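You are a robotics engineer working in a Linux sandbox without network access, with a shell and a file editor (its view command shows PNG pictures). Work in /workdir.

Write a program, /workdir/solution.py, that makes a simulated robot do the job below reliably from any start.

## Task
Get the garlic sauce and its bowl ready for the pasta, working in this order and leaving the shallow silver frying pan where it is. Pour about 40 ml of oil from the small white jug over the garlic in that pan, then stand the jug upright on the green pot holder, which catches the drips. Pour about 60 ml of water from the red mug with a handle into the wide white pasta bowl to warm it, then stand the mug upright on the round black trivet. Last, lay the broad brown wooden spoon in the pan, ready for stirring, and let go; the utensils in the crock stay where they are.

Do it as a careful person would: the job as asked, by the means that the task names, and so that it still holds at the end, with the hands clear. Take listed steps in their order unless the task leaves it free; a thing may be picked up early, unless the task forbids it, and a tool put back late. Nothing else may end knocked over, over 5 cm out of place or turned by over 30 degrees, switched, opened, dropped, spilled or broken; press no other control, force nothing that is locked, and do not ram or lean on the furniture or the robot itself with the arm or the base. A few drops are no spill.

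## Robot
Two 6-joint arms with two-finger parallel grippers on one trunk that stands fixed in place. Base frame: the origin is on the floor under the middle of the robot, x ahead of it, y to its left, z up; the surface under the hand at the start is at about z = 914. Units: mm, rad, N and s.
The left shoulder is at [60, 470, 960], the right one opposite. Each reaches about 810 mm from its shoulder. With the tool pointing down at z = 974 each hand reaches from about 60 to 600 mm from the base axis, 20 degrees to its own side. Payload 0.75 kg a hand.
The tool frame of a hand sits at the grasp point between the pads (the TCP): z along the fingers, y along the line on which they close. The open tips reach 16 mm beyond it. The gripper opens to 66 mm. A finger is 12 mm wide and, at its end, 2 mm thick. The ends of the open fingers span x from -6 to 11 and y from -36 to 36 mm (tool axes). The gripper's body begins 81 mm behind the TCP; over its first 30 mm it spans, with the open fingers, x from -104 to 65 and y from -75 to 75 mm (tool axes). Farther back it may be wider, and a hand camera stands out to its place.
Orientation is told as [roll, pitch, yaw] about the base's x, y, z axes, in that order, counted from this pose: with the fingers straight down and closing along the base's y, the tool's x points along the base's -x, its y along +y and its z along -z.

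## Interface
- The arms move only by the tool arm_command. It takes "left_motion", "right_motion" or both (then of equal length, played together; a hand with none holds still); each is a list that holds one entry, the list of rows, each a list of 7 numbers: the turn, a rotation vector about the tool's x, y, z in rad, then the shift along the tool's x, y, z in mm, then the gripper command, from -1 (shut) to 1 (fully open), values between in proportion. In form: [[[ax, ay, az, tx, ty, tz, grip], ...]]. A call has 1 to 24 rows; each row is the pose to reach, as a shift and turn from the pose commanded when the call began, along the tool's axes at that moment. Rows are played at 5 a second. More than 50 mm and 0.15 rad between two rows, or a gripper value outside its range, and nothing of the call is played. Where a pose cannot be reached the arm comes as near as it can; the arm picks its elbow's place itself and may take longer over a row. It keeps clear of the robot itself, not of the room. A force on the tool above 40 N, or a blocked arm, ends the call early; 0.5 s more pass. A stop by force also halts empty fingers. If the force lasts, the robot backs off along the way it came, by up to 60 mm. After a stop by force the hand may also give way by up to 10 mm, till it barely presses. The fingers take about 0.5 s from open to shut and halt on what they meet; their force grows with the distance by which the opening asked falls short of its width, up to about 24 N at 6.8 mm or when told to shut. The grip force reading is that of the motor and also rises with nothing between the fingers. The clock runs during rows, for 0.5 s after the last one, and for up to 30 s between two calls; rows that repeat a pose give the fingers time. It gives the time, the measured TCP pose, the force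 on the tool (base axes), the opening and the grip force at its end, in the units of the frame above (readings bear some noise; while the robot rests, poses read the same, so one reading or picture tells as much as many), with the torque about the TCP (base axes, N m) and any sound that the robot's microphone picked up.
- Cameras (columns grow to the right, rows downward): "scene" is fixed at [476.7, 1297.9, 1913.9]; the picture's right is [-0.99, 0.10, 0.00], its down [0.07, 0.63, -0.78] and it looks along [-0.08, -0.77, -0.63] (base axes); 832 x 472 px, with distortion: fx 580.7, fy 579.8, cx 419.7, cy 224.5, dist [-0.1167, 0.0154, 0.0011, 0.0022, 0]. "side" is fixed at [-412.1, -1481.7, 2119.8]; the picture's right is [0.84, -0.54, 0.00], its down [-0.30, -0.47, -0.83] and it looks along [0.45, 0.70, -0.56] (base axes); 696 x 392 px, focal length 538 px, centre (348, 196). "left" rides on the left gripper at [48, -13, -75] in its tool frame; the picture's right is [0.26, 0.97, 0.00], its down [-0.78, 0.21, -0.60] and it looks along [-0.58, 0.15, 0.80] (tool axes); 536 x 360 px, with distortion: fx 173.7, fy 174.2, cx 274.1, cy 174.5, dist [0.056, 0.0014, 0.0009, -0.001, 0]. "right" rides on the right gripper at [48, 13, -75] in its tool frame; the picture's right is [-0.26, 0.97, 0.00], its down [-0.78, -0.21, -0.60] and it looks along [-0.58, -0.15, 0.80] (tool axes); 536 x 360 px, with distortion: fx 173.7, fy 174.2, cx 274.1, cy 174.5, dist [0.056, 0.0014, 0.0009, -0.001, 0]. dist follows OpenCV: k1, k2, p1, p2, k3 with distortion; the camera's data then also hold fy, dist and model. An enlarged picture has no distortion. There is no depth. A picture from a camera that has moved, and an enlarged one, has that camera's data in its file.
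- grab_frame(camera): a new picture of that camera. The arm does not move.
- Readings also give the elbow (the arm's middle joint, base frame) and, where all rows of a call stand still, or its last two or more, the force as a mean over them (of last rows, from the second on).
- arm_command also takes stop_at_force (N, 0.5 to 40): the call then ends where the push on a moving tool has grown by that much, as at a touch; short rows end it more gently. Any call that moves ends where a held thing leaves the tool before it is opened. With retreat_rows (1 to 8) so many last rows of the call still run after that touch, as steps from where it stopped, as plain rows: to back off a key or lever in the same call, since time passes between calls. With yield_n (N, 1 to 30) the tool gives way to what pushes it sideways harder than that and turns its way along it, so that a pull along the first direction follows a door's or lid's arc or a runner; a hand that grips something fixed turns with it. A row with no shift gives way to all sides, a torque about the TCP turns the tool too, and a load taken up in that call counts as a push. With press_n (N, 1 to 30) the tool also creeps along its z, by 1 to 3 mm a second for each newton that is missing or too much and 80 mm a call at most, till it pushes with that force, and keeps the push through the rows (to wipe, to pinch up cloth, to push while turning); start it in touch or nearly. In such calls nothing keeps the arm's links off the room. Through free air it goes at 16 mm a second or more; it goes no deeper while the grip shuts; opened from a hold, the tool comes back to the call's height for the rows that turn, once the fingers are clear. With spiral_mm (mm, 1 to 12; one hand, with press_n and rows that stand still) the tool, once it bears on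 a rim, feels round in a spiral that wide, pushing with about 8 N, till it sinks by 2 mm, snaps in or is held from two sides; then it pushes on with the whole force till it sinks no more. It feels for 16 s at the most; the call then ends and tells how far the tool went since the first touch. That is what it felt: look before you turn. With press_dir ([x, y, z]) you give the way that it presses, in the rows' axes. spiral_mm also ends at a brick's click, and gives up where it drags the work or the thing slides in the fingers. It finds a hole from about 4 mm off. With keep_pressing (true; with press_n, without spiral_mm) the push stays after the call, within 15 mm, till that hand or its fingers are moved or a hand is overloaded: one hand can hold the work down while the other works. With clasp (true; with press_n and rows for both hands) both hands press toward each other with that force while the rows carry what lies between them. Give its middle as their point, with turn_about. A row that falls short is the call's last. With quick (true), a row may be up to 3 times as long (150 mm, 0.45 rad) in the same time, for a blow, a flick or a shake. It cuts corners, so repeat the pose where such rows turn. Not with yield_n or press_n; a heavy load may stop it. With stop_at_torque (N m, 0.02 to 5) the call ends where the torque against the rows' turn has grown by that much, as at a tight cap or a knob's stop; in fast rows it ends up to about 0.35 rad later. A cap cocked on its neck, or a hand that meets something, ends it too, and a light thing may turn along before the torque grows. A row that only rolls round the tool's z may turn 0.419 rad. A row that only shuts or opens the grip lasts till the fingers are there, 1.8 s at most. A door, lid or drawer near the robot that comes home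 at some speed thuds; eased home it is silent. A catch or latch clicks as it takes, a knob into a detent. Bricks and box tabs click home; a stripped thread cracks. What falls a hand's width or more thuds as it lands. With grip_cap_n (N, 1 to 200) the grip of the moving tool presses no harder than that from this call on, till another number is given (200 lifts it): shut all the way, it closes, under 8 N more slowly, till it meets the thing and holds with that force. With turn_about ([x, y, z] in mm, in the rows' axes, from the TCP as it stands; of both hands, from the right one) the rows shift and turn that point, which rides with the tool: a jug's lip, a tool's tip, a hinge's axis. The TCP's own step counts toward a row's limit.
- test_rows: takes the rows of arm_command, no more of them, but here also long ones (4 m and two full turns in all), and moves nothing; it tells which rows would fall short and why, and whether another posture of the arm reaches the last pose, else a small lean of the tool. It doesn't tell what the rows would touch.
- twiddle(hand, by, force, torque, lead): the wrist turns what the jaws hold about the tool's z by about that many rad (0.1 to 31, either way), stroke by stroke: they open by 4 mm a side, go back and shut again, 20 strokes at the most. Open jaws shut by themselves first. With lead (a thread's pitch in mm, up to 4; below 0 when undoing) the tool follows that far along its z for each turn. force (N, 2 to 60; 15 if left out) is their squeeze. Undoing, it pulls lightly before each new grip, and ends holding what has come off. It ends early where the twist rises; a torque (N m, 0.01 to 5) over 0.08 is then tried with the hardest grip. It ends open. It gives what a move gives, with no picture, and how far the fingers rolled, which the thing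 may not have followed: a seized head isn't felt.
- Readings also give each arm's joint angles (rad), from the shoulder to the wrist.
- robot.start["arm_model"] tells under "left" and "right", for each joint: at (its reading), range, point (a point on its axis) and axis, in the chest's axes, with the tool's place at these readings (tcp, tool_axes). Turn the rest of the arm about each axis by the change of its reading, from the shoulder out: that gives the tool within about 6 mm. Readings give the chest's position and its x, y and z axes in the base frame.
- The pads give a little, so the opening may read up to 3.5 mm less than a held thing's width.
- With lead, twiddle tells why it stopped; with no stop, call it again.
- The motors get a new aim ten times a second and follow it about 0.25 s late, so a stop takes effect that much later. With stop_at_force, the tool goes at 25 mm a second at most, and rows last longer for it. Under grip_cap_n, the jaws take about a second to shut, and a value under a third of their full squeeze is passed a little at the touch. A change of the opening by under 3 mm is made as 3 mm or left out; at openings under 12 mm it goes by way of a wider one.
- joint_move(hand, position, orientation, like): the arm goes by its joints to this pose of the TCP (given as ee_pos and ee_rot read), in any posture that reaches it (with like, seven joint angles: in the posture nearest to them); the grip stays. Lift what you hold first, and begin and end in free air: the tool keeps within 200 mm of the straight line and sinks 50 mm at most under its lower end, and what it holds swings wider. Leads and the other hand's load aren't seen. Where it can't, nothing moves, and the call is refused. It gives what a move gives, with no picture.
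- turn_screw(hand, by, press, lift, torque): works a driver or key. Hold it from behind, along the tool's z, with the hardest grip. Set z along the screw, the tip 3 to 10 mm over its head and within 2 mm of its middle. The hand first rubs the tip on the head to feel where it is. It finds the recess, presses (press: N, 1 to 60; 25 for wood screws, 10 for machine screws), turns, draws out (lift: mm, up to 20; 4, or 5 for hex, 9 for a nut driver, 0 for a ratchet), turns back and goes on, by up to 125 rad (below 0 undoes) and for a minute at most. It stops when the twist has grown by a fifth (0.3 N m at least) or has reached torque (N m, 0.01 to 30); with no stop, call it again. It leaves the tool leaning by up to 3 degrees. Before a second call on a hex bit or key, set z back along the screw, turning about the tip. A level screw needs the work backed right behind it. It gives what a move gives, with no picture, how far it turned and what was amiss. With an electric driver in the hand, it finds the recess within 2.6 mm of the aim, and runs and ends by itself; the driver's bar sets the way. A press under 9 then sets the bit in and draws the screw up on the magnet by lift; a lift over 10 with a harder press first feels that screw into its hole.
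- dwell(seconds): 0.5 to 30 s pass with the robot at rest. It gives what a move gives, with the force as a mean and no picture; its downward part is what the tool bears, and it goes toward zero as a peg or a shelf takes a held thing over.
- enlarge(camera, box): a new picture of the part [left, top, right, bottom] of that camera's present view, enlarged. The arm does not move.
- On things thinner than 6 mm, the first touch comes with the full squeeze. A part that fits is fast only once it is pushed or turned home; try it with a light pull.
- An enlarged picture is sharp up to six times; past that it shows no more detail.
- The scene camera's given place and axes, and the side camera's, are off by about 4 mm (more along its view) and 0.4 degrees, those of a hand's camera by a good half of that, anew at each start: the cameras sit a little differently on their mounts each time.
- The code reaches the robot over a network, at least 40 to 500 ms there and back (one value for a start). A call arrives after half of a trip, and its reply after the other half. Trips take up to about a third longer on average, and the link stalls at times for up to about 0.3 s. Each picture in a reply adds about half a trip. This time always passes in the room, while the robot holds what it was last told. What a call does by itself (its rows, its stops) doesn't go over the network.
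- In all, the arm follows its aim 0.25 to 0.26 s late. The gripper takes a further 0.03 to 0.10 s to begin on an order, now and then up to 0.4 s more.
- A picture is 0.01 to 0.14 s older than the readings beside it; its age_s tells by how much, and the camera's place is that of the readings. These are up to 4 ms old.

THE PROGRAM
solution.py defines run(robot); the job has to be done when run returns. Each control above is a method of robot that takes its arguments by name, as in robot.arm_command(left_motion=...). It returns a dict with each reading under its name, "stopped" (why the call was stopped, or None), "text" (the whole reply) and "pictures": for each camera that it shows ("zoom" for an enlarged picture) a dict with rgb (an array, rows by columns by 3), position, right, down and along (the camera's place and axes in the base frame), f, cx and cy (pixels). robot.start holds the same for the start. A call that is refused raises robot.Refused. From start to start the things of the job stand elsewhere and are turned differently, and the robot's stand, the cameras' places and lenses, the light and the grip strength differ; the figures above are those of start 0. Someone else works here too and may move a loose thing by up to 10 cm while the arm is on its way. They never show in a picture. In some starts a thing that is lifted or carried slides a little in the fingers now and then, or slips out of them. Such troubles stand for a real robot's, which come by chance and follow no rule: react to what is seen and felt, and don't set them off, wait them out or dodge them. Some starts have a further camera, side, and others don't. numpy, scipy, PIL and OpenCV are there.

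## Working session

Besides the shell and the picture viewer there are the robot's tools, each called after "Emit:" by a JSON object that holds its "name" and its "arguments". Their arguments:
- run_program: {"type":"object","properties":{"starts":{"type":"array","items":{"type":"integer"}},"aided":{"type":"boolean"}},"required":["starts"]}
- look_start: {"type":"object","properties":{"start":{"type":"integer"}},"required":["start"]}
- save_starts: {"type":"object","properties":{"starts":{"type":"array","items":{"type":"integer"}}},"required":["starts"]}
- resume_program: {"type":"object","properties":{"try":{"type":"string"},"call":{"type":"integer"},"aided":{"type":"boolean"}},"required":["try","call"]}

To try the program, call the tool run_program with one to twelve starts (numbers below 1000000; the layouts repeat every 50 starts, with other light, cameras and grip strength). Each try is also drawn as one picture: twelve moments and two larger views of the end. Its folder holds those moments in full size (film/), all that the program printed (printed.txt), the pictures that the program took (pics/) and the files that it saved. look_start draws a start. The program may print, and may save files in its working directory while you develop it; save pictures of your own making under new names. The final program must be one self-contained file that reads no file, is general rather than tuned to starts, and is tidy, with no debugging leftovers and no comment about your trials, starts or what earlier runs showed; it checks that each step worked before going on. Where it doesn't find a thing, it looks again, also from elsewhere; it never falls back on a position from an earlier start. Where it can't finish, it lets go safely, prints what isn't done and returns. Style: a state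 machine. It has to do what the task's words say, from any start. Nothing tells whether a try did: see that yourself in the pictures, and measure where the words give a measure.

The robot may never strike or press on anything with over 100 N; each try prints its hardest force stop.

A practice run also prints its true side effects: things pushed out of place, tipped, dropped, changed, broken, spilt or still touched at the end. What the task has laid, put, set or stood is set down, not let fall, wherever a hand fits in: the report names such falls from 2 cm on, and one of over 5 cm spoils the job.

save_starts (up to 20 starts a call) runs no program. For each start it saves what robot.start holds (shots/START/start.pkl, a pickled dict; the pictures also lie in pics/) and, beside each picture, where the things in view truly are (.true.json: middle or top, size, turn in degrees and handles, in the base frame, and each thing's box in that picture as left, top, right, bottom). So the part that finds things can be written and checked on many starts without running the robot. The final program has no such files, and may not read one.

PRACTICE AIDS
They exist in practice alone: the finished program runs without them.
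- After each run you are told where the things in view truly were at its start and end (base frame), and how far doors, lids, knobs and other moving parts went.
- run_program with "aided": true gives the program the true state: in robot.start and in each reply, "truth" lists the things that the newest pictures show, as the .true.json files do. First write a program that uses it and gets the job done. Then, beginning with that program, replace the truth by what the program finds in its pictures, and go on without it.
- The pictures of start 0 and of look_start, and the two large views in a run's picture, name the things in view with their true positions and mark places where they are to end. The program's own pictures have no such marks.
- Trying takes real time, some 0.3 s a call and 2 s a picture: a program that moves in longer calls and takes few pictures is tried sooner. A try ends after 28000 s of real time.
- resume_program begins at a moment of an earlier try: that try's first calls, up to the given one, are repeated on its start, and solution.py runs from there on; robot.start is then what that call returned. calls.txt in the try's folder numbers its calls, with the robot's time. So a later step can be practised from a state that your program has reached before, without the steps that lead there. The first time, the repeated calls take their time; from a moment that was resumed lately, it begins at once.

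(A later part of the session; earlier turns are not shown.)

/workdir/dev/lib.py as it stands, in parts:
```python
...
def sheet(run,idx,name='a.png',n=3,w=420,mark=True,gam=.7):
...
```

```bash
cd /workdir; cat src/f_plan.py src/g_kitchen.py
```

```text
# ---------------------------------------------------------------- planning

# Balls (x, y, z, radius) that cover the hand, in tool axes. The first six are the fingers.
HAND_BALLS = np.array([(0, s * y, z, r) for y, z, r in ((16, 6, 11), (22, -22, 18), (28, -52, 26)) for s in (1, -1)]
                      + [(0, y, -95, 31) for y in (-50, -17, 17, 50)]
                      + [(-93, 0, -122, 37), (-55, 0, -112, 30), (54, 0, -95, 27), (0, 0, -135, 40), (0, 0, -175, 40),
                         (0, 0, -215, 45)], float)
# What stands tall behind the work, as blocks (x0, y0, x1, y1, radius, top) measured from the pan's middle:
# the pots on the back burners, their handles, and the things along the wall.
BACKGROUND = np.array([(222, 55, 222, -80, 118, 1065), (222, -435, 222, -435, 112, 1128), (93, -477, 93, -393, 10, 1048),
                       (222, 55, 183, 203, 22, 1062), (222, 55, 183, -227, 22, 1062), (243, 253, 243, 253, 45, 962),
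                       (380, 200, 380, 1000, 110, 1110)], float)
PAN_HANDLE = np.array([-60, -115, -147, -277, 16, 1024], float)
Pinches = namedtuple("Pinches", "grasps costs views")
Pour = namedtuple("Pour", "lip heading spot rise pull first")
Leg = namedtuple("Leg", "planner grasp pour place")


def blocks_of(shape, place):
    """The upright blocks with round ends that a thing takes up."""
    x, y, z = place[:3, 3]
    blocks = [(x, y, x, y, shape.reach, z + shape.height + 3)]
    if isinstance(shape, Vessel):
        blocks.append((x, y, *apply(place, 68 * X)[:2], 9, z + shape.height - 7))
    if shape is PAN:
        blocks.append(PAN_HANDLE + [x, y, x, y, 0, 0])
    return blocks


def ball_clearance(centres, radii, blocks):
    """The least free distance of each set of balls from the counter and the blocks."""
    start, span = blocks[:, :2], blocks[:, 2:4] - blocks[:, :2]
    offset = centres[..., None, :2] - start
    along = np.clip((offset * span).sum(-1) / ((span ** 2).sum(-1) + 1e-9), 0, 1)
    aside, above = norm(offset - along[..., None] * span, axis=-1) - blocks[:, 4], centres[..., 2:] - blocks[:, 5]
    distance = np.where((aside > 0) & (above > 0), np.hypot(aside, above), np.maximum(aside, above))
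    return (np.minimum(distance.min(-1), centres[..., 2] - COUNTER) - radii).min(-1)


def arm_clearance(side, joints, tools, blocks):
    elbow, wrist = np.moveaxis(forward_kinematics(side, joints)[1][..., 1:, None, :], -3, 0)
    forearm = elbow + np.array([[0.3], [0.55], [0.8]]) * (wrist - elbow)
    hand = apply(tools.reshape(-1, 4, 4), HAND_BALLS[:, :3]).reshape(tools.shape[:-2] + (-1, 3))
    own_body = norm((hand - SHOULDER[side])[..., :2], axis=-1).min(-1) - 130
    return np.minimum(own_body, ball_clearance(np.concatenate([hand, forearm], -2), np.r_[HAND_BALLS[:, 3], [42] * 3], blocks))


def vessel_clearance(vessel, frames, blocks):
    rings = [polar(vessel.profile(height) - 6, around(10), height) for height in (6, 35, 65, vessel.height - 6)]
    centres = apply(frames.reshape(-1, 4, 4), np.vstack(rings + [vessel.handle[8:24:5]]))
    return ball_clearance(centres, 7, blocks).reshape(frames.shape[:-2])


def rim_pinch(vessel, azimuth, lean, flip):
    """The tool's pose, in the vessel's axes, with one finger inside the wall and one outside."""
    sine, cosine, depth = abs(np.sin(lean)), np.cos(lean), 35 - 15 * abs(lean)
    sunk = depth - 16 * cosine - 6 * sine
    behind = (sunk + 10 * sine) / (cosine - 0.25 * sine)
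    front, back = 16 * sine + 6 * cosine, behind * sine + (10 + 0.25 * behind) * cosine
    radius = vessel.profile(vessel.height - 10) - vessel.wall / 2
    position = [radius - (front + back) ** 2 / radius / 24, np.sign(lean) * (back - front) / 2, vessel.height - sunk]
    return pose(spin(Z, azimuth)) @ pose(spin(X, lean) @ spin(Z, np.pi / 2) @ DOWN @ spin(Z, np.pi * flip), position)


def level_in_view(vessel, grasp, eye):
    """How many points of the liquid's edge the hand's camera sees in the worse of a low and a high filling."""
    counts = []
    for level in vessel.levels:
        points, clear = vessel.waterline(level, apply(grasp, eye))
        counts.append((clear & ~behind_fingers(apply(inv(grasp), points), eye, 5)).sum())
    return min(counts)


def rim_pinches(vessel, eye):
    """All usable pinches, each with its cost and how much of the liquid it lets the camera see."""
    finger = np.array([(s * (6 + (16 - z) / 4), y, z) for s in (-1, 0, 1) for y in (-22, -12, -2, 2, 12, 22) for z in (16, 6, -4, -16)])
    pinches = []
    for lean in np.arange(-vessel.most_lean, vessel.most_lean + 0.01, 0.15):
        for flip in (0, 1):
            view = level_in_view(vessel, rim_pinch(vessel, 0.0, lean, flip), eye)
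            for azimuth in around(24):
                grasp = rim_pinch(vessel, azimuth, lean, flip)
                beside_handle = norm(apply(grasp, finger)[:, None] - vessel.handle, axis=-1).min() > 12
                if beside_handle and (not vessel.spout or abs(azimuth) < 1.9):
                    pinches.append((grasp, 3 * max(abs(lean) - 0.3, 0) + 0.6 * abs(azimuth) * bool(vessel.spout), view))
    return Pinches(*map(np.array, zip(*pinches)))


def hover(tools, height=45):
    """The poses from which the fingers slide along their length to these."""
    return shifted(tools, -tools[..., :3, 2] * height / np.maximum(-tools[..., 2:3, 2], 0.6))


def tilted(vessel, pour, tilt):
    """The vessel's pose at a tilt: from the first tilt on, its lip is over the spot and all of it above the spot."""
    lip, heading, spot, rise, pull, first = (np.asarray(part) for part in pour)
    rotation = spin(Z, heading) @ spin(Y, tilt) @ spin(Z, -lip)
    heights = np.linspace(0, vessel.height, 11)
    edge = vessel.radius(vessel.height, lip)
    drop = (np.multiply.outer(np.cos(tilt), vessel.height - heights)
            + np.asarray(np.sin(tilt))[..., None] * (vessel.profile(heights) - edge[..., None])).max(-1)
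    position = spot + np.maximum(drop, rise)[..., None] * Z + ramp(tilt, first, 0.0)[..., None] * pull
    return pose(rotation, position - (rotation @ polar(edge, lip, vessel.height)[..., None])[..., 0])


class Planner:
    """Finds poses and ways for one arm among the things. `care` scales the margins that it demands."""

    def __init__(self, arm, blocks, care=1.0):
        self.arm, self.blocks, self.care = arm, np.array(blocks, float), care

    def homeward(self, position):
        return unit((SHOULDER[self.arm.side] - position) * [1, 1, 0])

    def margin(self, tools, vessel=None, frames=None, stride=0.7):
        """For each row of tool poses: 1 where all is roomy, below 0 where the row can't be passed through."""
        joints, slack = self.arm.joints_for(tools)
        steady = abs(np.diff(joints, axis=-2)).max((-1, -2), initial=0) < stride
        margin = np.array(np.where(steady, np.minimum((slack.min(-1) - 0.08 * self.care) / 0.3, 1), -1))
        open_rows = margin > 0
        if open_rows.any():
            free = arm_clearance(self.arm.side, joints[open_rows], tools[open_rows], self.blocks)
            if vessel:
                free = np.minimum(free, vessel_clearance(vessel, frames[open_rows], self.blocks) + 4)
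            margin[open_rows] = np.minimum(margin[open_rows], (free.min(-1) - 8 - 6 * self.care) / 15)
        return margin

    def holds(self, grasps, frames):
        """What it costs to take or leave the vessel with each grasp at each of the poses where it may stand."""
        costs = []
        for grasp in grasps:
            tools = frames @ grasp
            margin = self.margin(np.stack([hover(tools), tools], 1))
            costs.append(np.where(margin > 0, 1.5 * (1 - margin), np.inf))
        return np.array(costs)

    def pours(self, vessel, grasp, target, place, tilts):
        """Ways to pour into the target with this grasp over this range of tilts, with their costs, the best first."""
        pinch = bearing(grasp[:3, 3])
        lips = [np.pi] if vessel.spout else [lip for lip in pinch + np.pi + np.linspace(-0.8, 0.8, 5) if abs(wrap(lip)) > 0.9]
        home = self.homeward(place[:3, 3])
        lip, heading, aside, rise = (a.reshape(-1, 1) for a in np.meshgrid(lips, around(30), target.aim, [20, 50, 80]))
        spot = apply(place, (target.height + 20) * Z) + aside[..., None] * home - polar(10, heading)
        options = Pour(lip, heading, spot, rise, 0 * spot, tilts[0] + 0 * lip)
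        cost = (aside / 40 + rise / 50 + 1.5 * abs(wrap(lip - pinch - np.pi)) * (not vessel.spout))[:, 0]
        frames = tilted(vessel, options, np.array(tilts))
        margin = self.margin(frames @ grasp, vessel, frames, stride=2.5)
        best = np.repeat([k for k in np.argsort(cost - 1.5 * margin) if margin[k] > 0][:30], 4)
        if not len(best):
            return []
        pull = np.resize([0, 70, 140, 210], len(best))
        options = Pour(*(part[best] for part in options))._replace(pull=pull[:, None, None] * home)
        frames = tilted(vessel, options, np.linspace(0, tilts[1], 13))
        margin = self.margin(frames @ grasp, vessel, frames, stride=0.45)
        cost = cost[best] + pull / 300 + 1.5 * (1 - margin)
        return [(cost[k], Pour(*(part[k, 0] for part in options))) for k in np.argsort(cost) if margin[k] > 0]

    def route(self, vessel, grasp, start, end):
        """Poses that carry the vessel upright from start to end, over or round the things between."""
        def raised(frame, height, pull):
            rise = max(height - frame[2, 3], 0)
            return shifted(frame, rise * Z + pull * self.homeward(frame[:3, 3]) * ramp(rise, 0, 40))

        turn = difference(start, end)[2]
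        for height in COUNTER + np.array([130, 90, 50]):
            for leave, arrive, bow in ((0, 0, 0), (50, 0, 0), (0, 50, 0), (60, 60, 0), (130, 0, 0), (0, 130, 0), (130, 130, 0),
                                       (40, 40, 90), (40, 40, -90)):
                first, last = raised(start, height, leave), raised(end, height, arrive)
                span = (last - first)[:3, 3]
                for angle in (turn, turn - 2 * np.pi * np.sign(turn)):
                    middle = nudged(first, np.r_[angle / 2 * Z, span / 2 + bow * unit(np.cross(Z, span))])
                    corners = [start, first, middle, last, end]
                    frames = np.concatenate([between(a, b, 14, 0.07) for a, b in zip(corners, corners[1:])])
                    lifted = frames.copy()
                    lifted[:, 2, 3] = np.maximum(frames[:, 2, 3], COUNTER + 40)
                    if self.margin((frames @ grasp)[None], vessel, lifted[None], stride=0.35)[0] > 0:
                        return frames
        return None

    def linked(self, vessel, grasp, start, pours, frames, costs):
        """The cheapest of the pours and of the places to stand that routes join up: the cost and the leg."""
        for pour_cost, pour in pours[:9:3]:
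            middle = start if pour is None else tilted(vessel, pour, 0.0)
            if pour is None or self.route(vessel, grasp, start, middle) is not None:
                turns = abs(wrap(bearing(frames[:, :3, 0]) - bearing(middle[:3, 0])))
                for k in np.argsort(costs + 0.15 * turns)[:4]:
                    if costs[k] < np.inf and self.route(vessel, grasp, middle, frames[k]) is not None:
                        return pour_cost + costs[k], Leg(self, grasp, pour, frames[k])
        return np.inf, None


def standing(vessel, spots, blocks):
    """The poses in which the vessel has room on the spots (x, y, z, cost), and their costs."""
    spots = np.repeat(np.reshape(spots, (-1, 4)), 24, 0)
    frames = pose(spin(Z, np.resize(around(24), len(spots))), spots[:, :3])
    room = vessel_clearance(vessel, shifted(frames, 30 * Z), blocks) > 14 if len(spots) else []
    return frames[room], spots[room, 3]


def next_leg(planners, vessel, start, goals, rests, pouring):
    """The first leg of the cheapest way to take the vessel, pour from it if that is still to do, and stand it on a goal.

    A leg is all that one grasp does. Between legs the vessel stands on one of the rests.
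    """
    (goals, goal_costs), (rests, rest_costs) = (standing(vessel, spots, planners[0].blocks) for spots in (goals, rests))
    frames = np.concatenate([goals, rests])
    sets = [planner.arm.pinches(vessel) for planner in planners]
    owners = [planner for planner, pinches in zip(planners, sets) for _ in pinches.costs]
    grasps, costs, views = (np.concatenate(parts) for parts in zip(*sets))
    holds = np.vstack([planner.holds(pinches.grasps, np.concatenate([start[None], frames])) for planner, pinches in zip(planners, sets)])
    takes, holds = holds[:, 0] + costs, holds[:, 1:]
    pause = np.r_[goal_costs + 5, rest_costs + 5]
    ends = np.r_[goal_costs, rest_costs + np.inf]
    ends = np.minimum(ends, pause + (holds + (costs + (holds + ends).min(1, initial=np.inf))[:, None]).min(0))
    finishes = (holds + ends).min(1, initial=np.inf)
    arrivals = (takes[:, None] + holds).min(0) + pause
    detours = (holds + arrivals).min(1, initial=np.inf) + costs if pouring else np.inf + costs
    sight = np.where(views >= 8, 3 * ramp(views, 30, 8), np.inf) if pouring else 0 * costs
    bounds = np.minimum(takes, detours) + sight + finishes
    least, best = np.inf, None
    for g in np.argsort(bounds):
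        if bounds[g] + 2 * bool(pouring) >= least:
            break
        pours = owners[g].pours(vessel, grasps[g], *pouring) if pouring else [(0, None)]
        if not pours or bounds[g] + pours[0][0] >= least:
            continue
        if takes[g] <= detours[g]:
            cost, leg = owners[g].linked(vessel, grasps[g], start, pours, frames, takes[g] + sight[g] + holds[g] + ends)
        else:
            carrier = (takes[:, None] + holds + pause + holds[g]).min(1).argmin()
            cost, leg = owners[carrier].linked(vessel, grasps[carrier], start, [(pours[0][0], None)], frames, takes[carrier]
                                               + holds[carrier] + pause + holds[g] + costs[g] + sight[g] + finishes[g])
        if cost < least:
            least, best = cost, leg
    return least, best


# ---------------------------------------------------------------- the kitchen

class Kitchen:
    """Where the things are, and the fixed cameras that find them."""

    def __init__(self, link, arms):
        self.link, self.arms = link, arms
        self.cameras = [name for name in ("scene", "side") if name in link.robot.start["pictures"]]
        self.places, self.turns, self.background = {}, {}, np.zeros((0, 6))

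    def blocks(self, *left_out):
        return np.array([block for shape, place in self.places.items() if shape not in left_out
                         for block in blocks_of(shape, place)] + list(self.background))

    def picture(self, camera, box=None):
        """A picture from a fixed camera, set straight, with the arms and their loads masked out."""
        picture = self.link.picture(camera, box)
        mask = np.zeros(picture.size[::-1], np.uint8)
        for *centre, radius in np.vstack([arm.balls() for arm in self.arms.values()]):
            size = (radius + 10) * picture.focal[0] / norm(centre - picture.eye)
            cv2.circle(mask, picture.project(np.array(centre)).astype(int).tolist(), int(size), 1, -1)

        def hidden(points):
            index = np.clip(picture.project(points).astype(int), 0, picture.size - 1)
            return mask[index[..., 1], index[..., 0]] > 0

        picture.hidden = hidden
        if camera not in self.turns:
            self.turns[camera] = fixed_camera_turn(picture)
        picture.pose = nudged(picture.pose, np.r_[self.turns[camera], 0, 0, 0])
        return picture

    def views(self):
        return {camera: self.picture(camera) for camera in self.cameras}

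    def candidates(self, shape, views, spots):
        """Places where the shape may stand, the likeliest first: the score of each view, and the pose."""
        references = [counter_colour(picture) for picture in views.values()]
        seeds = [item for picture, reference in zip(views.values(), references)
                 for item in likely_places(picture, shape.plain, spots, reference)]
        found = []
        for _, seed in sorted(seeds, key=lambda item: -item[0])[:8]:
            if all(norm((seed - place)[:3, 3]) > 35 for _, place in found):
                scores, places = map(np.array, zip(*(best_place(picture, shape.plain, grid_around(seed[:3, 3], 25, 2.5), reference)
                                                     for picture, reference in zip(views.values(), references))))
                position = np.average(places[:, :3, 3], 0, scores ** 2 + 1e-9)
                found.append((scores, pose(places[scores.argmax(), :3, :3], position)))
        return sorted(found, key=lambda item: -item[0].sum())

    def examine(self, vessel, views, guess):
        """Look closely whether the vessel stands near the guess; the best fit."""
        fits = [recognise(self.picture(camera, box_around(view, apply(guess, vessel.hull), 4)), vessel, guess, 0.005, 12)
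                for camera, view in views.items() if view.shows(apply(guess, vessel.middle))]
        return max(fits, key=lambda fit: fit.support, default=Fit(guess, 0.0))

    def find(self, shape, views, spots):
        """Note where the shape stands, if it shows on or near one of the spots."""
        for scores, place in self.candidates(shape, views, spots)[:5]:
            if isinstance(shape, Vessel):
                fit = self.examine(shape, views, place)
                note("examine", shape.name, scores, place[:3, 3], fit.support, fit.pose[:3, 3])
                if fit.support < 0.3:
                    continue
                place = pose(upright(fit.pose)[:3, :3], np.r_[fit.pose[:2, 3], place[2, 3]])
            elif scores.max() < 0.1:
                break
            note("found", shape.name, scores, place[:3, 3], np.degrees(bearing(place[:3, 0])))
            self.places[shape] = place
            return True
        return False
```

```bash
cd /workdir; cat src/h_cook.py dev/e9.py dev/lib.py dev/common.py
```

```text
# ---------------------------------------------------------------- the job

PARK = np.array([-1.5, -0.6, 1.7, 0, 1.7, 0])
VIEWS = np.array([[0.1, -0.45, 1.55, 0, 1.4, 0], [0.75, -0.3, 1.35, 0.6, 1.75, 1.3], [0.65, -0.3, 1.35, -0.6, 1.75, -1.5],
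                  [0.5, -0.45, 1.6, 0.1, 1.1, 2.9], [0.9, -0.25, 1.45, -0.3, 1.0, -2.6]])


class Cook:
    def __init__(self, robot):
        self.link = Link(robot)
        self.arms = {side: Arm(self.link, side) for side in SHOULDER}
        self.kitchen = Kitchen(self.link, self.arms)
        self.places = self.kitchen.places

    def calibrate(self, arm):
        for joints in VIEWS:
            arm.swing(joints)
            arm.sight_lines(arm.picture())
        arm.search_errors()
        arm.swing(PARK)

    def survey(self):
        views = self.kitchen.views()
        for shape in (PAN, BOWL, TRIVET, HOLDER, MUG, JUG):
            if not self.kitchen.find(shape, views, worktop("right" if shape is PAN else "left")):
                raise Trouble(f"the {shape.name} was not found")
        x, y = self.places[PAN][:2, 3]
        self.kitchen.background = BACKGROUND + [x, y, x, y, 0, 0]

    def travel(self, arm, joints):
        """Swing an empty hand to a posture, by way of high ones if the direct way is not free."""
        def high(posture):
            return np.r_[posture[0], -0.45, 1.45, posture[3], min(posture[4], 1.7), posture[5]]

        start, blocks = arm.joints, self.kitchen.blocks()
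        for way in ([joints], [high(joints), joints], [high(start), joints], [high(start), high(joints), joints]):
            postures = np.concatenate([np.linspace(a, b, 30) for a, b in zip([start] + way, way)])
            free = arm_clearance(arm.side, postures, arm.tool_at(postures), blocks)
            if (free > np.minimum(35, np.where(np.arange(len(free)) < len(free) / 2, free[0], free[-1]) - 3)).all():
                break
        for posture in way:
            arm.swing(posture)

    def look_at(self, arm, vessel, doubt):
        """Measure a standing vessel with the hand's camera."""
        place, tool = self.places[vessel], arm.tool
        picture = arm.picture(apply(place, vessel.hull))
        if doubt > 8:
            fit = recognise(picture, vessel, place, 0.03, doubt)
        else:
            fit = fit_shape(picture, vessel, place, np.diag([0.012, 0.012, 0.05, doubt, doubt, 0.7 * doubt]))
        note("look", vessel.name, "support %.2f" % fit.support, "shift", difference(place, fit.pose) * [57, 57, 57, 1, 1, 1], picture=picture, shape=vessel, frame=fit.pose)
        if fit.support < 0.2:
            raise Trouble(f"the {vessel.name} is not where it was")
        arm.sight(picture, fit.pose, pose(upright(fit.pose)[:3, :3], np.r_[fit.pose[:2, 3], place[2, 3]]), [0.02, 0.02, 1, 50, 50, 3])
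        self.places[vessel] = upright(arm.tool @ inv(tool) @ fit.pose)
        self.places[vessel][2, 3] = place[2, 3]
        return arm.tool @ inv(tool) @ fit.pose

    def approach(self, leg, vessel):
        arm, tool = leg.planner.arm, self.places[vessel] @ leg.grasp
        heights = [h for h in (130, 105, 80) if leg.planner.margin(np.array([[hover(tool, h), hover(tool)]]))[0] > 0] + [55]
        self.travel(arm, arm.joints_for(hover(tool, heights[0] + 8))[0])
        self.look_at(arm, vessel, 12)

    def take(self, leg, vessel):
        arm, seen = leg.planner.arm, self.places[vessel]
        arm.set_grip(32)
        for height in (50, 0):
            for _ in range(4):
                arm.go(hover(seen @ leg.grasp, height), mm=12)
                arm.settle(hover(seen @ leg.grasp, height))
                seen = self.look_at(arm, vessel, 4)
                miss = difference(arm.tool, hover(seen @ leg.grasp, height))
                note("miss", miss * [57, 57, 57, 1, 1, 1])
                if norm(miss[3:]) < 2.5 + height / 30 and norm(miss[:3]) < 0.035:
                    break
        arm.set_grip(0, 5)
        note("gap", arm.gap)
        if not 2.5 < arm.gap < 12:
            raise Trouble(f"the fingers missed the {vessel.name}")
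        arm.load = vessel, inv(arm.tool) @ seen

    def feel(self, arm):
        """Measure how the held vessel lies in the fingers; the grasp."""
        (vessel, in_tool), tool = arm.load, arm.tool
        picture = arm.picture()
        fit = fit_shape(picture, vessel, tool @ in_tool, slips(vessel, tool @ in_tool, tool))
        tip = apply(inv(fit.pose) @ tool, 10 * Z)
        note("in hand", "support %.2f" % fit.support, difference(np.eye(4), inv(tool @ in_tool) @ fit.pose)[:3] * 57, "tip", np.array([norm(tip[:2]), np.degrees(bearing(tip)), tip[2]]), "tilt %.1f gap %.1f" % (np.degrees(tilt_of(fit.pose)), arm.gap), picture=picture, shape=vessel, frame=fit.pose)
        arm.load = vessel, inv(tool) @ fit.pose
        return inv(arm.load[1])

    def gauge(self, arm):
        self.feel(arm)
        vessel, frame = arm.load[0], arm.tool @ arm.load[1]
        picture = arm.picture(apply(frame, np.vstack([polar(33, around(12), level) for level in (10, 60)])))
        note("gauge", picture=picture, shape=vessel, frame=frame)

    def carry(self, planner, end):
        arm = planner.arm
        vessel, in_tool = arm.load
        for planner.care in (1, 0.5, 0, -0.5):
            frames = planner.route(vessel, inv(in_tool), upright(arm.tool @ in_tool), end)
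            if frames is not None:
                return arm.follow(frames @ inv(in_tool))
        raise Trouble(f"no way was found for the {vessel.name}")

    def lower(self, arm, tool):
        """Lower what the hand holds until it rests, which should be at this pose of the tool."""
        arm.go(shifted(tool, 10 * Z), mm=5)
        for depth in np.arange(-7, 25, 3):
            before = arm.tool[2, 3]
            arm.follow([shifted(tool, -depth * Z)] * 2)
            height = arm.tool[2, 3] - tool[2, 3]
            note("lower", depth, (arm.tool - tool)[:3, 3], self.link.readings[arm.side + "_contact_force"])
            if height + depth > 3.5 + max(height, 0) / 2 and before - arm.tool[2, 3] < 1.5:
                return arm.follow([arm.tool] * 2)
        raise Trouble("nothing was felt under the load")

    def set_down(self, leg):
        arm = leg.planner.arm
        self.carry(leg.planner, shifted(leg.place, 25 * Z))
        vessel = arm.load[0]
        self.lower(arm, leg.place @ self.feel(arm))
        self.places[vessel] = upright(arm.tool @ arm.load[1])
        self.places[vessel][2, 3] = leg.place[2, 3]
        arm.load = None
        arm.set_grip(32, 5)
        arm.go(hover(arm.tool, 70), mm=8)
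        self.look_at(arm, vessel, 12)


def run(robot):
    try: run2(robot)
    except Exception:
        import traceback; traceback.print_exc(limit=-3,file=__import__('sys').stdout)
    dump()
def run2(robot):
    c=Cook(robot); c.arms['right'].swing(PARK); a=c.arms['left']; c.calibrate(a)
    c.survey(); P=c.places
    for v,tg,goal in ((JUG,PAN,HOLDER),(MUG,BOWL,TRIVET)):
        STATE['tag']=v.name
        pl=Planner(a,c.kitchen.blocks(v)); g=P[goal][:3,3]; spots=np.array([[*(g+d*pl.homeward(g)+goal.top*Z),d/15] for d in (0,18,35)])
        cost,leg=next_leg([pl],v,P[v],spots,[],(tg,P[tg],(0.7,1.35))); note(v.name,cost,'az',np.degrees(bearing(leg.grasp[:3,3])),'lean',np.arccos(-leg.grasp[2,2]),'head',np.degrees(leg.pour.heading),leg.pour.rise,leg.pour.pull)
        c.approach(leg,v); c.take(leg,v)
        a.go(shifted(a.tool,20*Z),mm=5); G=c.feel(a)
        pour=leg.pour
        c.carry(pl,tilted(v,pour,0.)); G=c.feel(a); a.settle(tilted(v,pour,0.)@G); c.gauge(a); LOG[-1]['gauge']=0; G=inv(a.load[1])
        for deg in (55,61,67,73,78):
            t=np.radians(deg); tl=np.r_[np.arange(0.07,t-.2,.07),np.linspace(t-.2,t,10)]
            a.follow(tilted(v,pour,tl)@G); up0=(a.tool@inv(G))[2,:3]
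            if deg==67: c.kitchen.picture('scene',box_around(lastwide(c),apply(a.tool@a.load[1],v.hull),30))
            c.link.move('dwell',seconds=3); up1=(a.tool@inv(G))[2,:3]; keep=a.load; c.feel(a); up=(a.tool@a.load[1])[2,:3]; note('TILT',deg,np.degrees(np.arccos([up0[2],up1[2],up[2]])),(a.tool@inv(G)-tilted(v,pour,t))[:3,3]); a.load=keep
            a.follow(tilted(v,pour,np.linspace(t,0,18))@G); a.settle(tilted(v,pour,0.)@G); c.link.move('dwell',seconds=1); c.gauge(a); LOG[-1]['gauge']=(up1,up); G=inv(a.load[1])
        c.set_down(leg)
    c.travel(a,PARK)
def lastwide(c): return Picture(c.link.robot.start['pictures']['scene'])
import sys,glob,pickle,time
sys.path.insert(0,'/workdir/dev')
for _f in sorted(glob.glob('/workdir/src/[a-y]_*.py')): exec(compile(open(_f).read(),_f,'exec'))
from common import *
np.set_printoptions(precision=2,suppress=True,linewidth=170)
def axis_of(t,off):
    a=np.radians(t['yaw']); return pose(spin(Z,a),[*(np.array(t['centre'][:2])-off*np.array([np.cos(a),np.sin(a)])),t['foot_top_z'][0]])
def tpose(T,v): return axis_of(T['milk jug'],17) if v is JUG else axis_of(T['mug'],19)
def dots(pic,P,col=(0,255,255),k=1,im=None,gam=.7):
    if im is None: im=cv2.resize((255*(pic.rgb/255.)**gam).astype(np.uint8),None,fx=k,fy=k,interpolation=cv2.INTER_CUBIC)
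    for u in pic.project(P):
        if np.abs(u).max()<5000: cv2.circle(im,tuple(np.round(((u+.5)*k-.5)*8).astype(int)),7,col,-1,cv2.LINE_AA,3)
    return im
def show(pic,shape,T,**kw): return dots(pic,visible_outline(pic,shape,T).points,**kw)
def runlog(pat):
    d=sorted(glob.glob('/workdir/runs/'+pat))[-1]; L=pickle.load(open(d+'/log.pkl','rb'))
    return L
def pic_of(l):
    d=dict(l['pic']); d['rgb']=cv2.imdecode(d['rgb'],1); return Picture(d)
def logtruth(L):
    T={}
    for l in L:
        for t in l['truth'] or []: T.setdefault(t['name'],t)
    return T
S10=[52,55,56,59,60,71,73,74,80,83]
class FakeLink:
    def __init__(s,L): s.L=L; s.cur=None
    def set(s,l): s.cur=l; s.readings=dict(l['read'])
    def picture(s,camera,box=None): return pic_of(s.cur)
def fake_arm(L,side):
    link=FakeLink(L); l=[l for l in L if l['camera']==side and not l['zoom']][0]; link.set(l); d=dict(l['pic']); d['rgb']=cv2.imdecode(d['rgb'],1)
    link.readings['pictures']={side:d}; return Arm(link,side)
def tplaces(T):
    def at(n,yaw=0,d=(0,0,0)): return pose(spin(Z,yaw),[*T[n]['centre'][:2],914])@pose(position=d)
    return {JUG:tpose(T,JUG),MUG:tpose(T,MUG),PAN:at('frying pan',0,(48,89,0)),BOWL:at('pasta bowl'),TRIVET:at('trivet'),HOLDER:at('pot holder',np.radians(T['pot holder']['yaw']),(0,-11,0))}
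SH={s.name:s for s in (JUG,MUG,PAN,BOWL,TRIVET,HOLDER)}
def lpic(l):
    p=pic_of(l)
    if 'pose' in l:
        p.pose=l['pose']
        if l['camera'] in SHOULDER:
            c=l['camera']; mount=l['mount'][c]; r=l['read']; rp=pose(Rotation.from_euler("xyz",r[c+'_ee_rot']).as_matrix()@DOWN,r[c+'_ee_pos'])
            tool=p.pose@inv(pic_of(l).pose)@rp; p.tool=tool
            p.hidden=lambda q: behind_fingers(apply(inv(tool),q),mount[:3,3],r[c+'_finger_gap'])
    return p
def sheet(run,idx,name='a.png',n=3,w=420,mark=True,gam=.7):
    L=runlog(run) if isinstance(run,str) else run; ims=[]
    for i in idx:
        l=L[i]; p=lpic(l); k=w/max(p.size)
        im=cv2.resize((255*(p.rgb/255.)**gam).astype(np.uint8),None,fx=k,fy=k,interpolation=cv2.INTER_AREA)
        if mark and l.get('shape') in SH: im=show(p,SH[l['shape']],l['frame'],k=k,im=im)
        ims.append(label(im,i))
    save(name,grid(ims,n))
import pickle, json, glob, os, numpy as np, cv2
def load(s):
    return pickle.load(open(f'/workdir/shots/{s}/start.pkl','rb'))
def truth(s):
    out={}
    for f in sorted(glob.glob(f'/workdir/shots/{s}/pics/*.true.json')):
        for t in json.load(open(f))['things']:
            k=t['name']
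            if k=='burner grate': k+=str(t['centre'][:2])
            out.setdefault(k,t)
    return out
def starts():
    return sorted(int(os.path.basename(p)) for p in glob.glob('/workdir/shots/*'))
def save(name,rgb):
    cv2.imwrite('/workdir/viz/'+name,np.ascontiguousarray(rgb[:,:,::-1]))
def grid(ims,n):
    h=max(i.shape[0] for i in ims); w=max(i.shape[1] for i in ims)
    rows=(len(ims)+n-1)//n
    G=np.zeros((rows*h,n*w,3),np.uint8)
    for k,i in enumerate(ims):
        G[(k//n)*h:(k//n)*h+i.shape[0],(k%n)*w:(k%n)*w+i.shape[1]]=i
    return G
def label(im,t):
    im=np.ascontiguousarray(im).copy()
    cv2.putText(im,str(t),(5,18),0,0.6,(0,0,0),4); cv2.putText(im,str(t),(5,18),0,0.6,(0,255,255),1)
    return im
def rd(p): return cv2.imread(p)[:,:,::-1].copy()
def rpic(p):
    d=json.load(open(p[:-4]+'.json')); d={k:(np.array(v) if isinstance(v,list) else v) for k,v in d.items()}; d['rgb']=rd(p); return d
def lastrun(k=-1): return sorted(glob.glob('/workdir/runs/*'))[k]
def rlog(k=-1):
    p=lastrun(k) if k<0 else glob.glob(f'/workdir/runs/{k:03d}_*')[0]
    return pickle.load(open(glob.glob(p+'/**/log.pkl',recursive=True)[0],'rb'))
def dlog(d): return pickle.load(open(glob.glob('/workdir/runs/'+d+'/log.pkl')[0],'rb'))
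COL=[(220,0,0),(0,150,0),(0,0,255),(200,120,0),(160,0,200),(0,170,170),(90,90,90),(255,100,150),(100,60,0),(0,0,0)]
def plot(pts,w=480,h=330,title=''):
    """pts: (x,y,colour index,marker: o filled, c hollow, + cross)"""
    im=np.full((h,w,3),255,np.uint8); P=np.array([p[:2] for p in pts],float); lo,hi=P.min(0),P.max(0); pad=(hi-lo)*.08+1e-6; lo=lo-pad; hi=hi+pad
    f=lambda x,y:(int(35+(x-lo[0])/(hi[0]-lo[0])*(w-40)),int(h-20-(y-lo[1])/(hi[1]-lo[1])*(h-25)))
    for a in (0,1):
        st=10**np.floor(np.log10((hi-lo)[a]/3)); st*=[1,2,5][int(np.searchsorted([2.5,5.5],(hi-lo)[a]/3/st))]
        for v in np.arange(np.ceil(lo[a]/st)*st,hi[a],st):
            p,q=(f(v,lo[1]),f(v,hi[1])) if a==0 else (f(lo[0],v),f(hi[0],v)); cv2.line(im,p,q,(225,225,225)); cv2.putText(im,'%g'%round(v,4),(p[0]-10,h-5) if a==0 else (0,p[1]+4),0,.38,(0,0,0))
    for x,y,c,m in pts:
        if m=='+': cv2.drawMarker(im,f(x,y),COL[c%10],0,7)
        else: cv2.circle(im,f(x,y),3,COL[c%10],-1 if m=='o' else 1)
    cv2.putText(im,title,(45,15),0,.5,(0,0,0)); return im
```

```bash
cd /workdir; export OMP_NUM_THREADS=1; cat > dev/t16.py <<'E'
from lib import *
sheet('021_start1',[17,20,23,27,30,33,42,45,48,52,55,58],n=4,w=330,mark=False,gam=.6)
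sheet('021_start1',[16,18,21,25,41,43,46,50],name='b.png',n=4,w=400,mark=False,gam=.6)
E
python3 dev/t16.py; cat runs/021_start1/notes.txt | cut -c1-200 | grep -v lower | head -90
```

```text
  9 found pan [0.26 0.27] [425.19 -97.51 914.  ] 0.0 
  9 found bowl [0.6  0.57] [361.4  683.37 914.  ] 0.0 
  9 found trivet [0.32 0.24] [560.37 333.73 914.  ] 0.0 
  9 found pot holder [0.36 0.3 ] [346.62 336.7  914.  ] 0.0 
  9 examine mug [0.25 0.26] [497.15 150.77 914.  ] 0.509 [492.8  144.15 910.33] 
  9 found mug [0.25 0.26] [492.8  144.15 914.  ] 155.475 
  9 examine jug [0.23 0.36] [315.11 155.7  914.  ] 0.573 [314.99 152.86 915.55] 
  9 found jug [0.23 0.36] [314.99 152.86 914.  ] -6.032 
  9 jug 5.625 az 50.927 lean 0.15 head 156.0 20 [-75.76 117.73   0.  ] 
 11 look jug support 0.51 shift [ 0.73  0.02  0.09  2.62 -1.43 -0.22] #11
 13 look jug support 0.43 shift [ 0.1  -0.07 -0.22  0.3  -0.32 -0.68] #12
 13 miss [-0.22 -0.14 -0.43 -0.12 -1.82  0.36] 
 14 look jug support 0.42 shift [-0.09 -0.02  0.08 -0.29  0.17 -0.29] #13
 14 miss [-0.27 -0.31 -0.21  0.5  -0.15  0.13] 
 15 gap 4.2 
 16 in hand support 0.27 [-0.72  1.79  0.82] tip [29.87 48.25 69.02] tilt 2.3 gap 4.2 #14
 17 in hand support 0.32 [-0.93  1.38  0.99] tip [30.03 48.41 70.24] tilt 1.7 gap 4.2 #15
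 19 in hand support 0.30 [-1.81  1.63 -0.2 ] tip [30.62 49.4  71.84] tilt 2.1 gap 4.2 #16
 19 gauge #17
 21 in hand support 0.29 [-0.6   0.72  1.33] tip [30.23 49.11 72.31] tilt 53.7 gap 4.2 #18
 21 TILT 55 [54.31 54.44 53.72] [-2.09 -1.07 -5.05] 
 23 in hand support 0.32 [-1.26  0.38  1.29] tip [30.8  49.13 72.11] tilt 1.5 gap 4.2 #19
 23 gauge #20
 25 in hand support 0.30 [ 0.06 -0.76  0.43] tip [30.14 50.54 72.59] tilt 60.9 gap 4.2 #21
 25 TILT 61 [60.11 60.17 60.93] [-2.97 -1.21 -4.95] 
 27 in hand support 0.35 [-0.21 -0.32  0.45] tip [30.62 49.75 72.29] tilt 0.3 gap 4.3 #22
 27 gauge #23
 29 in hand support 0.32 [-0.21 -1.52 -0.05] tip [30.19 50.92 72.21] tilt 68.0 gap 4.3 #25
 29 TILT 67 [66.51 66.48 68.01] [-1.45  0.46 -2.5 ] 
 31 in hand support 0.34 [1.25 2.33 1.13] tip [30.6  49.57 70.91] tilt 2.7 gap 4.2 #26
 31 gauge #27
 34 in hand support 0.36 [-0.24  0.05 -0.93] tip [30.66 50.73 72.98] tilt 71.9 gap 4.2 #28
 34 TILT 73 [72.03 71.99 71.94] [-0.63 -0.22 -9.09] 
 36 in hand support 0.37 [ 0.75  0.39 -0.36] tip [30.35 49.97 71.71] tilt 1.2 gap 4.2 #29
 36 gauge #30
 39 in hand support 0.37 [-0.41 -0.64 -0.11] tip [30.48 50.13 73.17] tilt 77.7 gap 4.2 #31
 39 TILT 78 [77.15 77.02 77.67] [-0.97  0.07 -8.81] 
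 41 in hand support 0.39 [ 0.18 -0.18 -0.5 ] tip [30.43 49.58 71.96] tilt 0.3 gap 4.2 #32
 41 gauge #33
 43 in hand support 0.48 [0.37 0.61 0.79] tip [30.2  49.1  72.65] tilt 0.8 gap 4.2 #34
 53 look jug support 0.50 shift [ 0.14 -0.24 -0.64 -1.35  0.75 -1.26] #35
 53 mug 1.3 az -66.852 lean 0.15 head -72.0 20 [-0. -0.  0.] 
 54 look mug support 0.47 shift [-0.18  0.26  0.06  8.06  0.34  2.46] #36
 56 look mug support 0.49 shift [ 0.07  0.24  0.13 -0.32  0.61 -1.75] #37
 56 miss [ 0.14  0.08  0.17  0.67  0.41 -2.68] 
 58 look mug support 0.39 shift [ 0.11  0.3   0.02 -0.44  0.13  0.56] #38
 58 miss [-0.    0.03 -0.08 -0.27  0.56  1.72] 
 59 gap 3.5 
 60 in hand support 0.45 [-4.38 -2.01  4.02] tip [ 37.8  -71.67  77.73] tilt 5.4 gap 3.7 #39
 63 in hand support 0.41 [ 2.32  1.27 -0.02] tip [ 38.82 -70.45  78.38] tilt 2.5 gap 3.5 #40
 65 in hand support 0.41 [ 0.12  0.13 -0.1 ] tip [ 39.18 -70.95  78.74] tilt 0.1 gap 3.5 #41
 65 gauge #42
 67 in hand support 0.45 [ 0.62  0.31 -0.41] tip [ 38.58 -70.49  78.42] tilt 53.4 gap 3.5 #43
 67 TILT 55 [53.96 54.08 53.39] [-0.49 -4.27 -6.22] 
 69 in hand support 0.42 [0.22 0.02 0.09] tip [ 39.27 -71.06  78.68] tilt 0.3 gap 3.5 #44
 69 gauge #45
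 71 in hand support 0.46 [ 0.37  0.3  -0.53] tip [ 38.65 -70.41  78.71] tilt 59.8 gap 3.5 #46
 71 TILT 61 [59.77 60.29 59.83] [-0.63 -3.2  -4.09] 
 73 in hand support 0.42 [ 0.12 -0.11  0.07] tip [ 39.2  -71.66  78.74] tilt 0.2 gap 3.5 #47
 73 gauge #48
 75 in hand support 0.46 [ 0.43  0.28 -0.57] tip [ 38.46 -71.04  78.55] tilt 65.5 gap 3.5 #50
 75 TILT 67 [65.92 66.05 65.54] [-0.37 -2.49 -5.5 ] 
 77 in hand support 0.44 [-0.43 -0.22  0.23] tip [ 38.87 -71.83  83.98] tilt 0.6 gap 3.5 #51
 77 gauge #52
 80 in hand support 0.46 [ 0.86  0.65 -0.76] tip [ 38.55 -70.59  84.35] tilt 71.1 gap 3.5 #53
 80 TILT 73 [71.92 72.16 71.11] [-0.23 -3.12 -5.75] 
 82 in hand support 0.44 [ 0.6  0.4 -0.1] tip [ 39.52 -71.74  85.02] tilt 0.6 gap 3.5 #54
 82 gauge #55
 85 in hand support 0.45 [ 0.36  0.03 -0.5 ] tip [ 38.22 -71.21  84.37] tilt 76.8 gap 3.5 #56
 85 TILT 78 [77.03 77.16 76.82] [-0.67 -2.03 -6.12] 
 87 in hand support 0.44 [ 0.07 -0.27  0.28] tip [ 39.13 -71.81  84.98] tilt 0.4 gap 3.5 #57
 87 gauge #58
 89 in hand support 0.49 [ 0.25 -0.27 -0.01] tip [ 39.49 -72.33  85.45] tilt 0.5 gap 3.5 #59
 98 look mug support 0.49 shift [-0.34 -0.13 -0.43 -0.75 -0.9   1.31] #60
```

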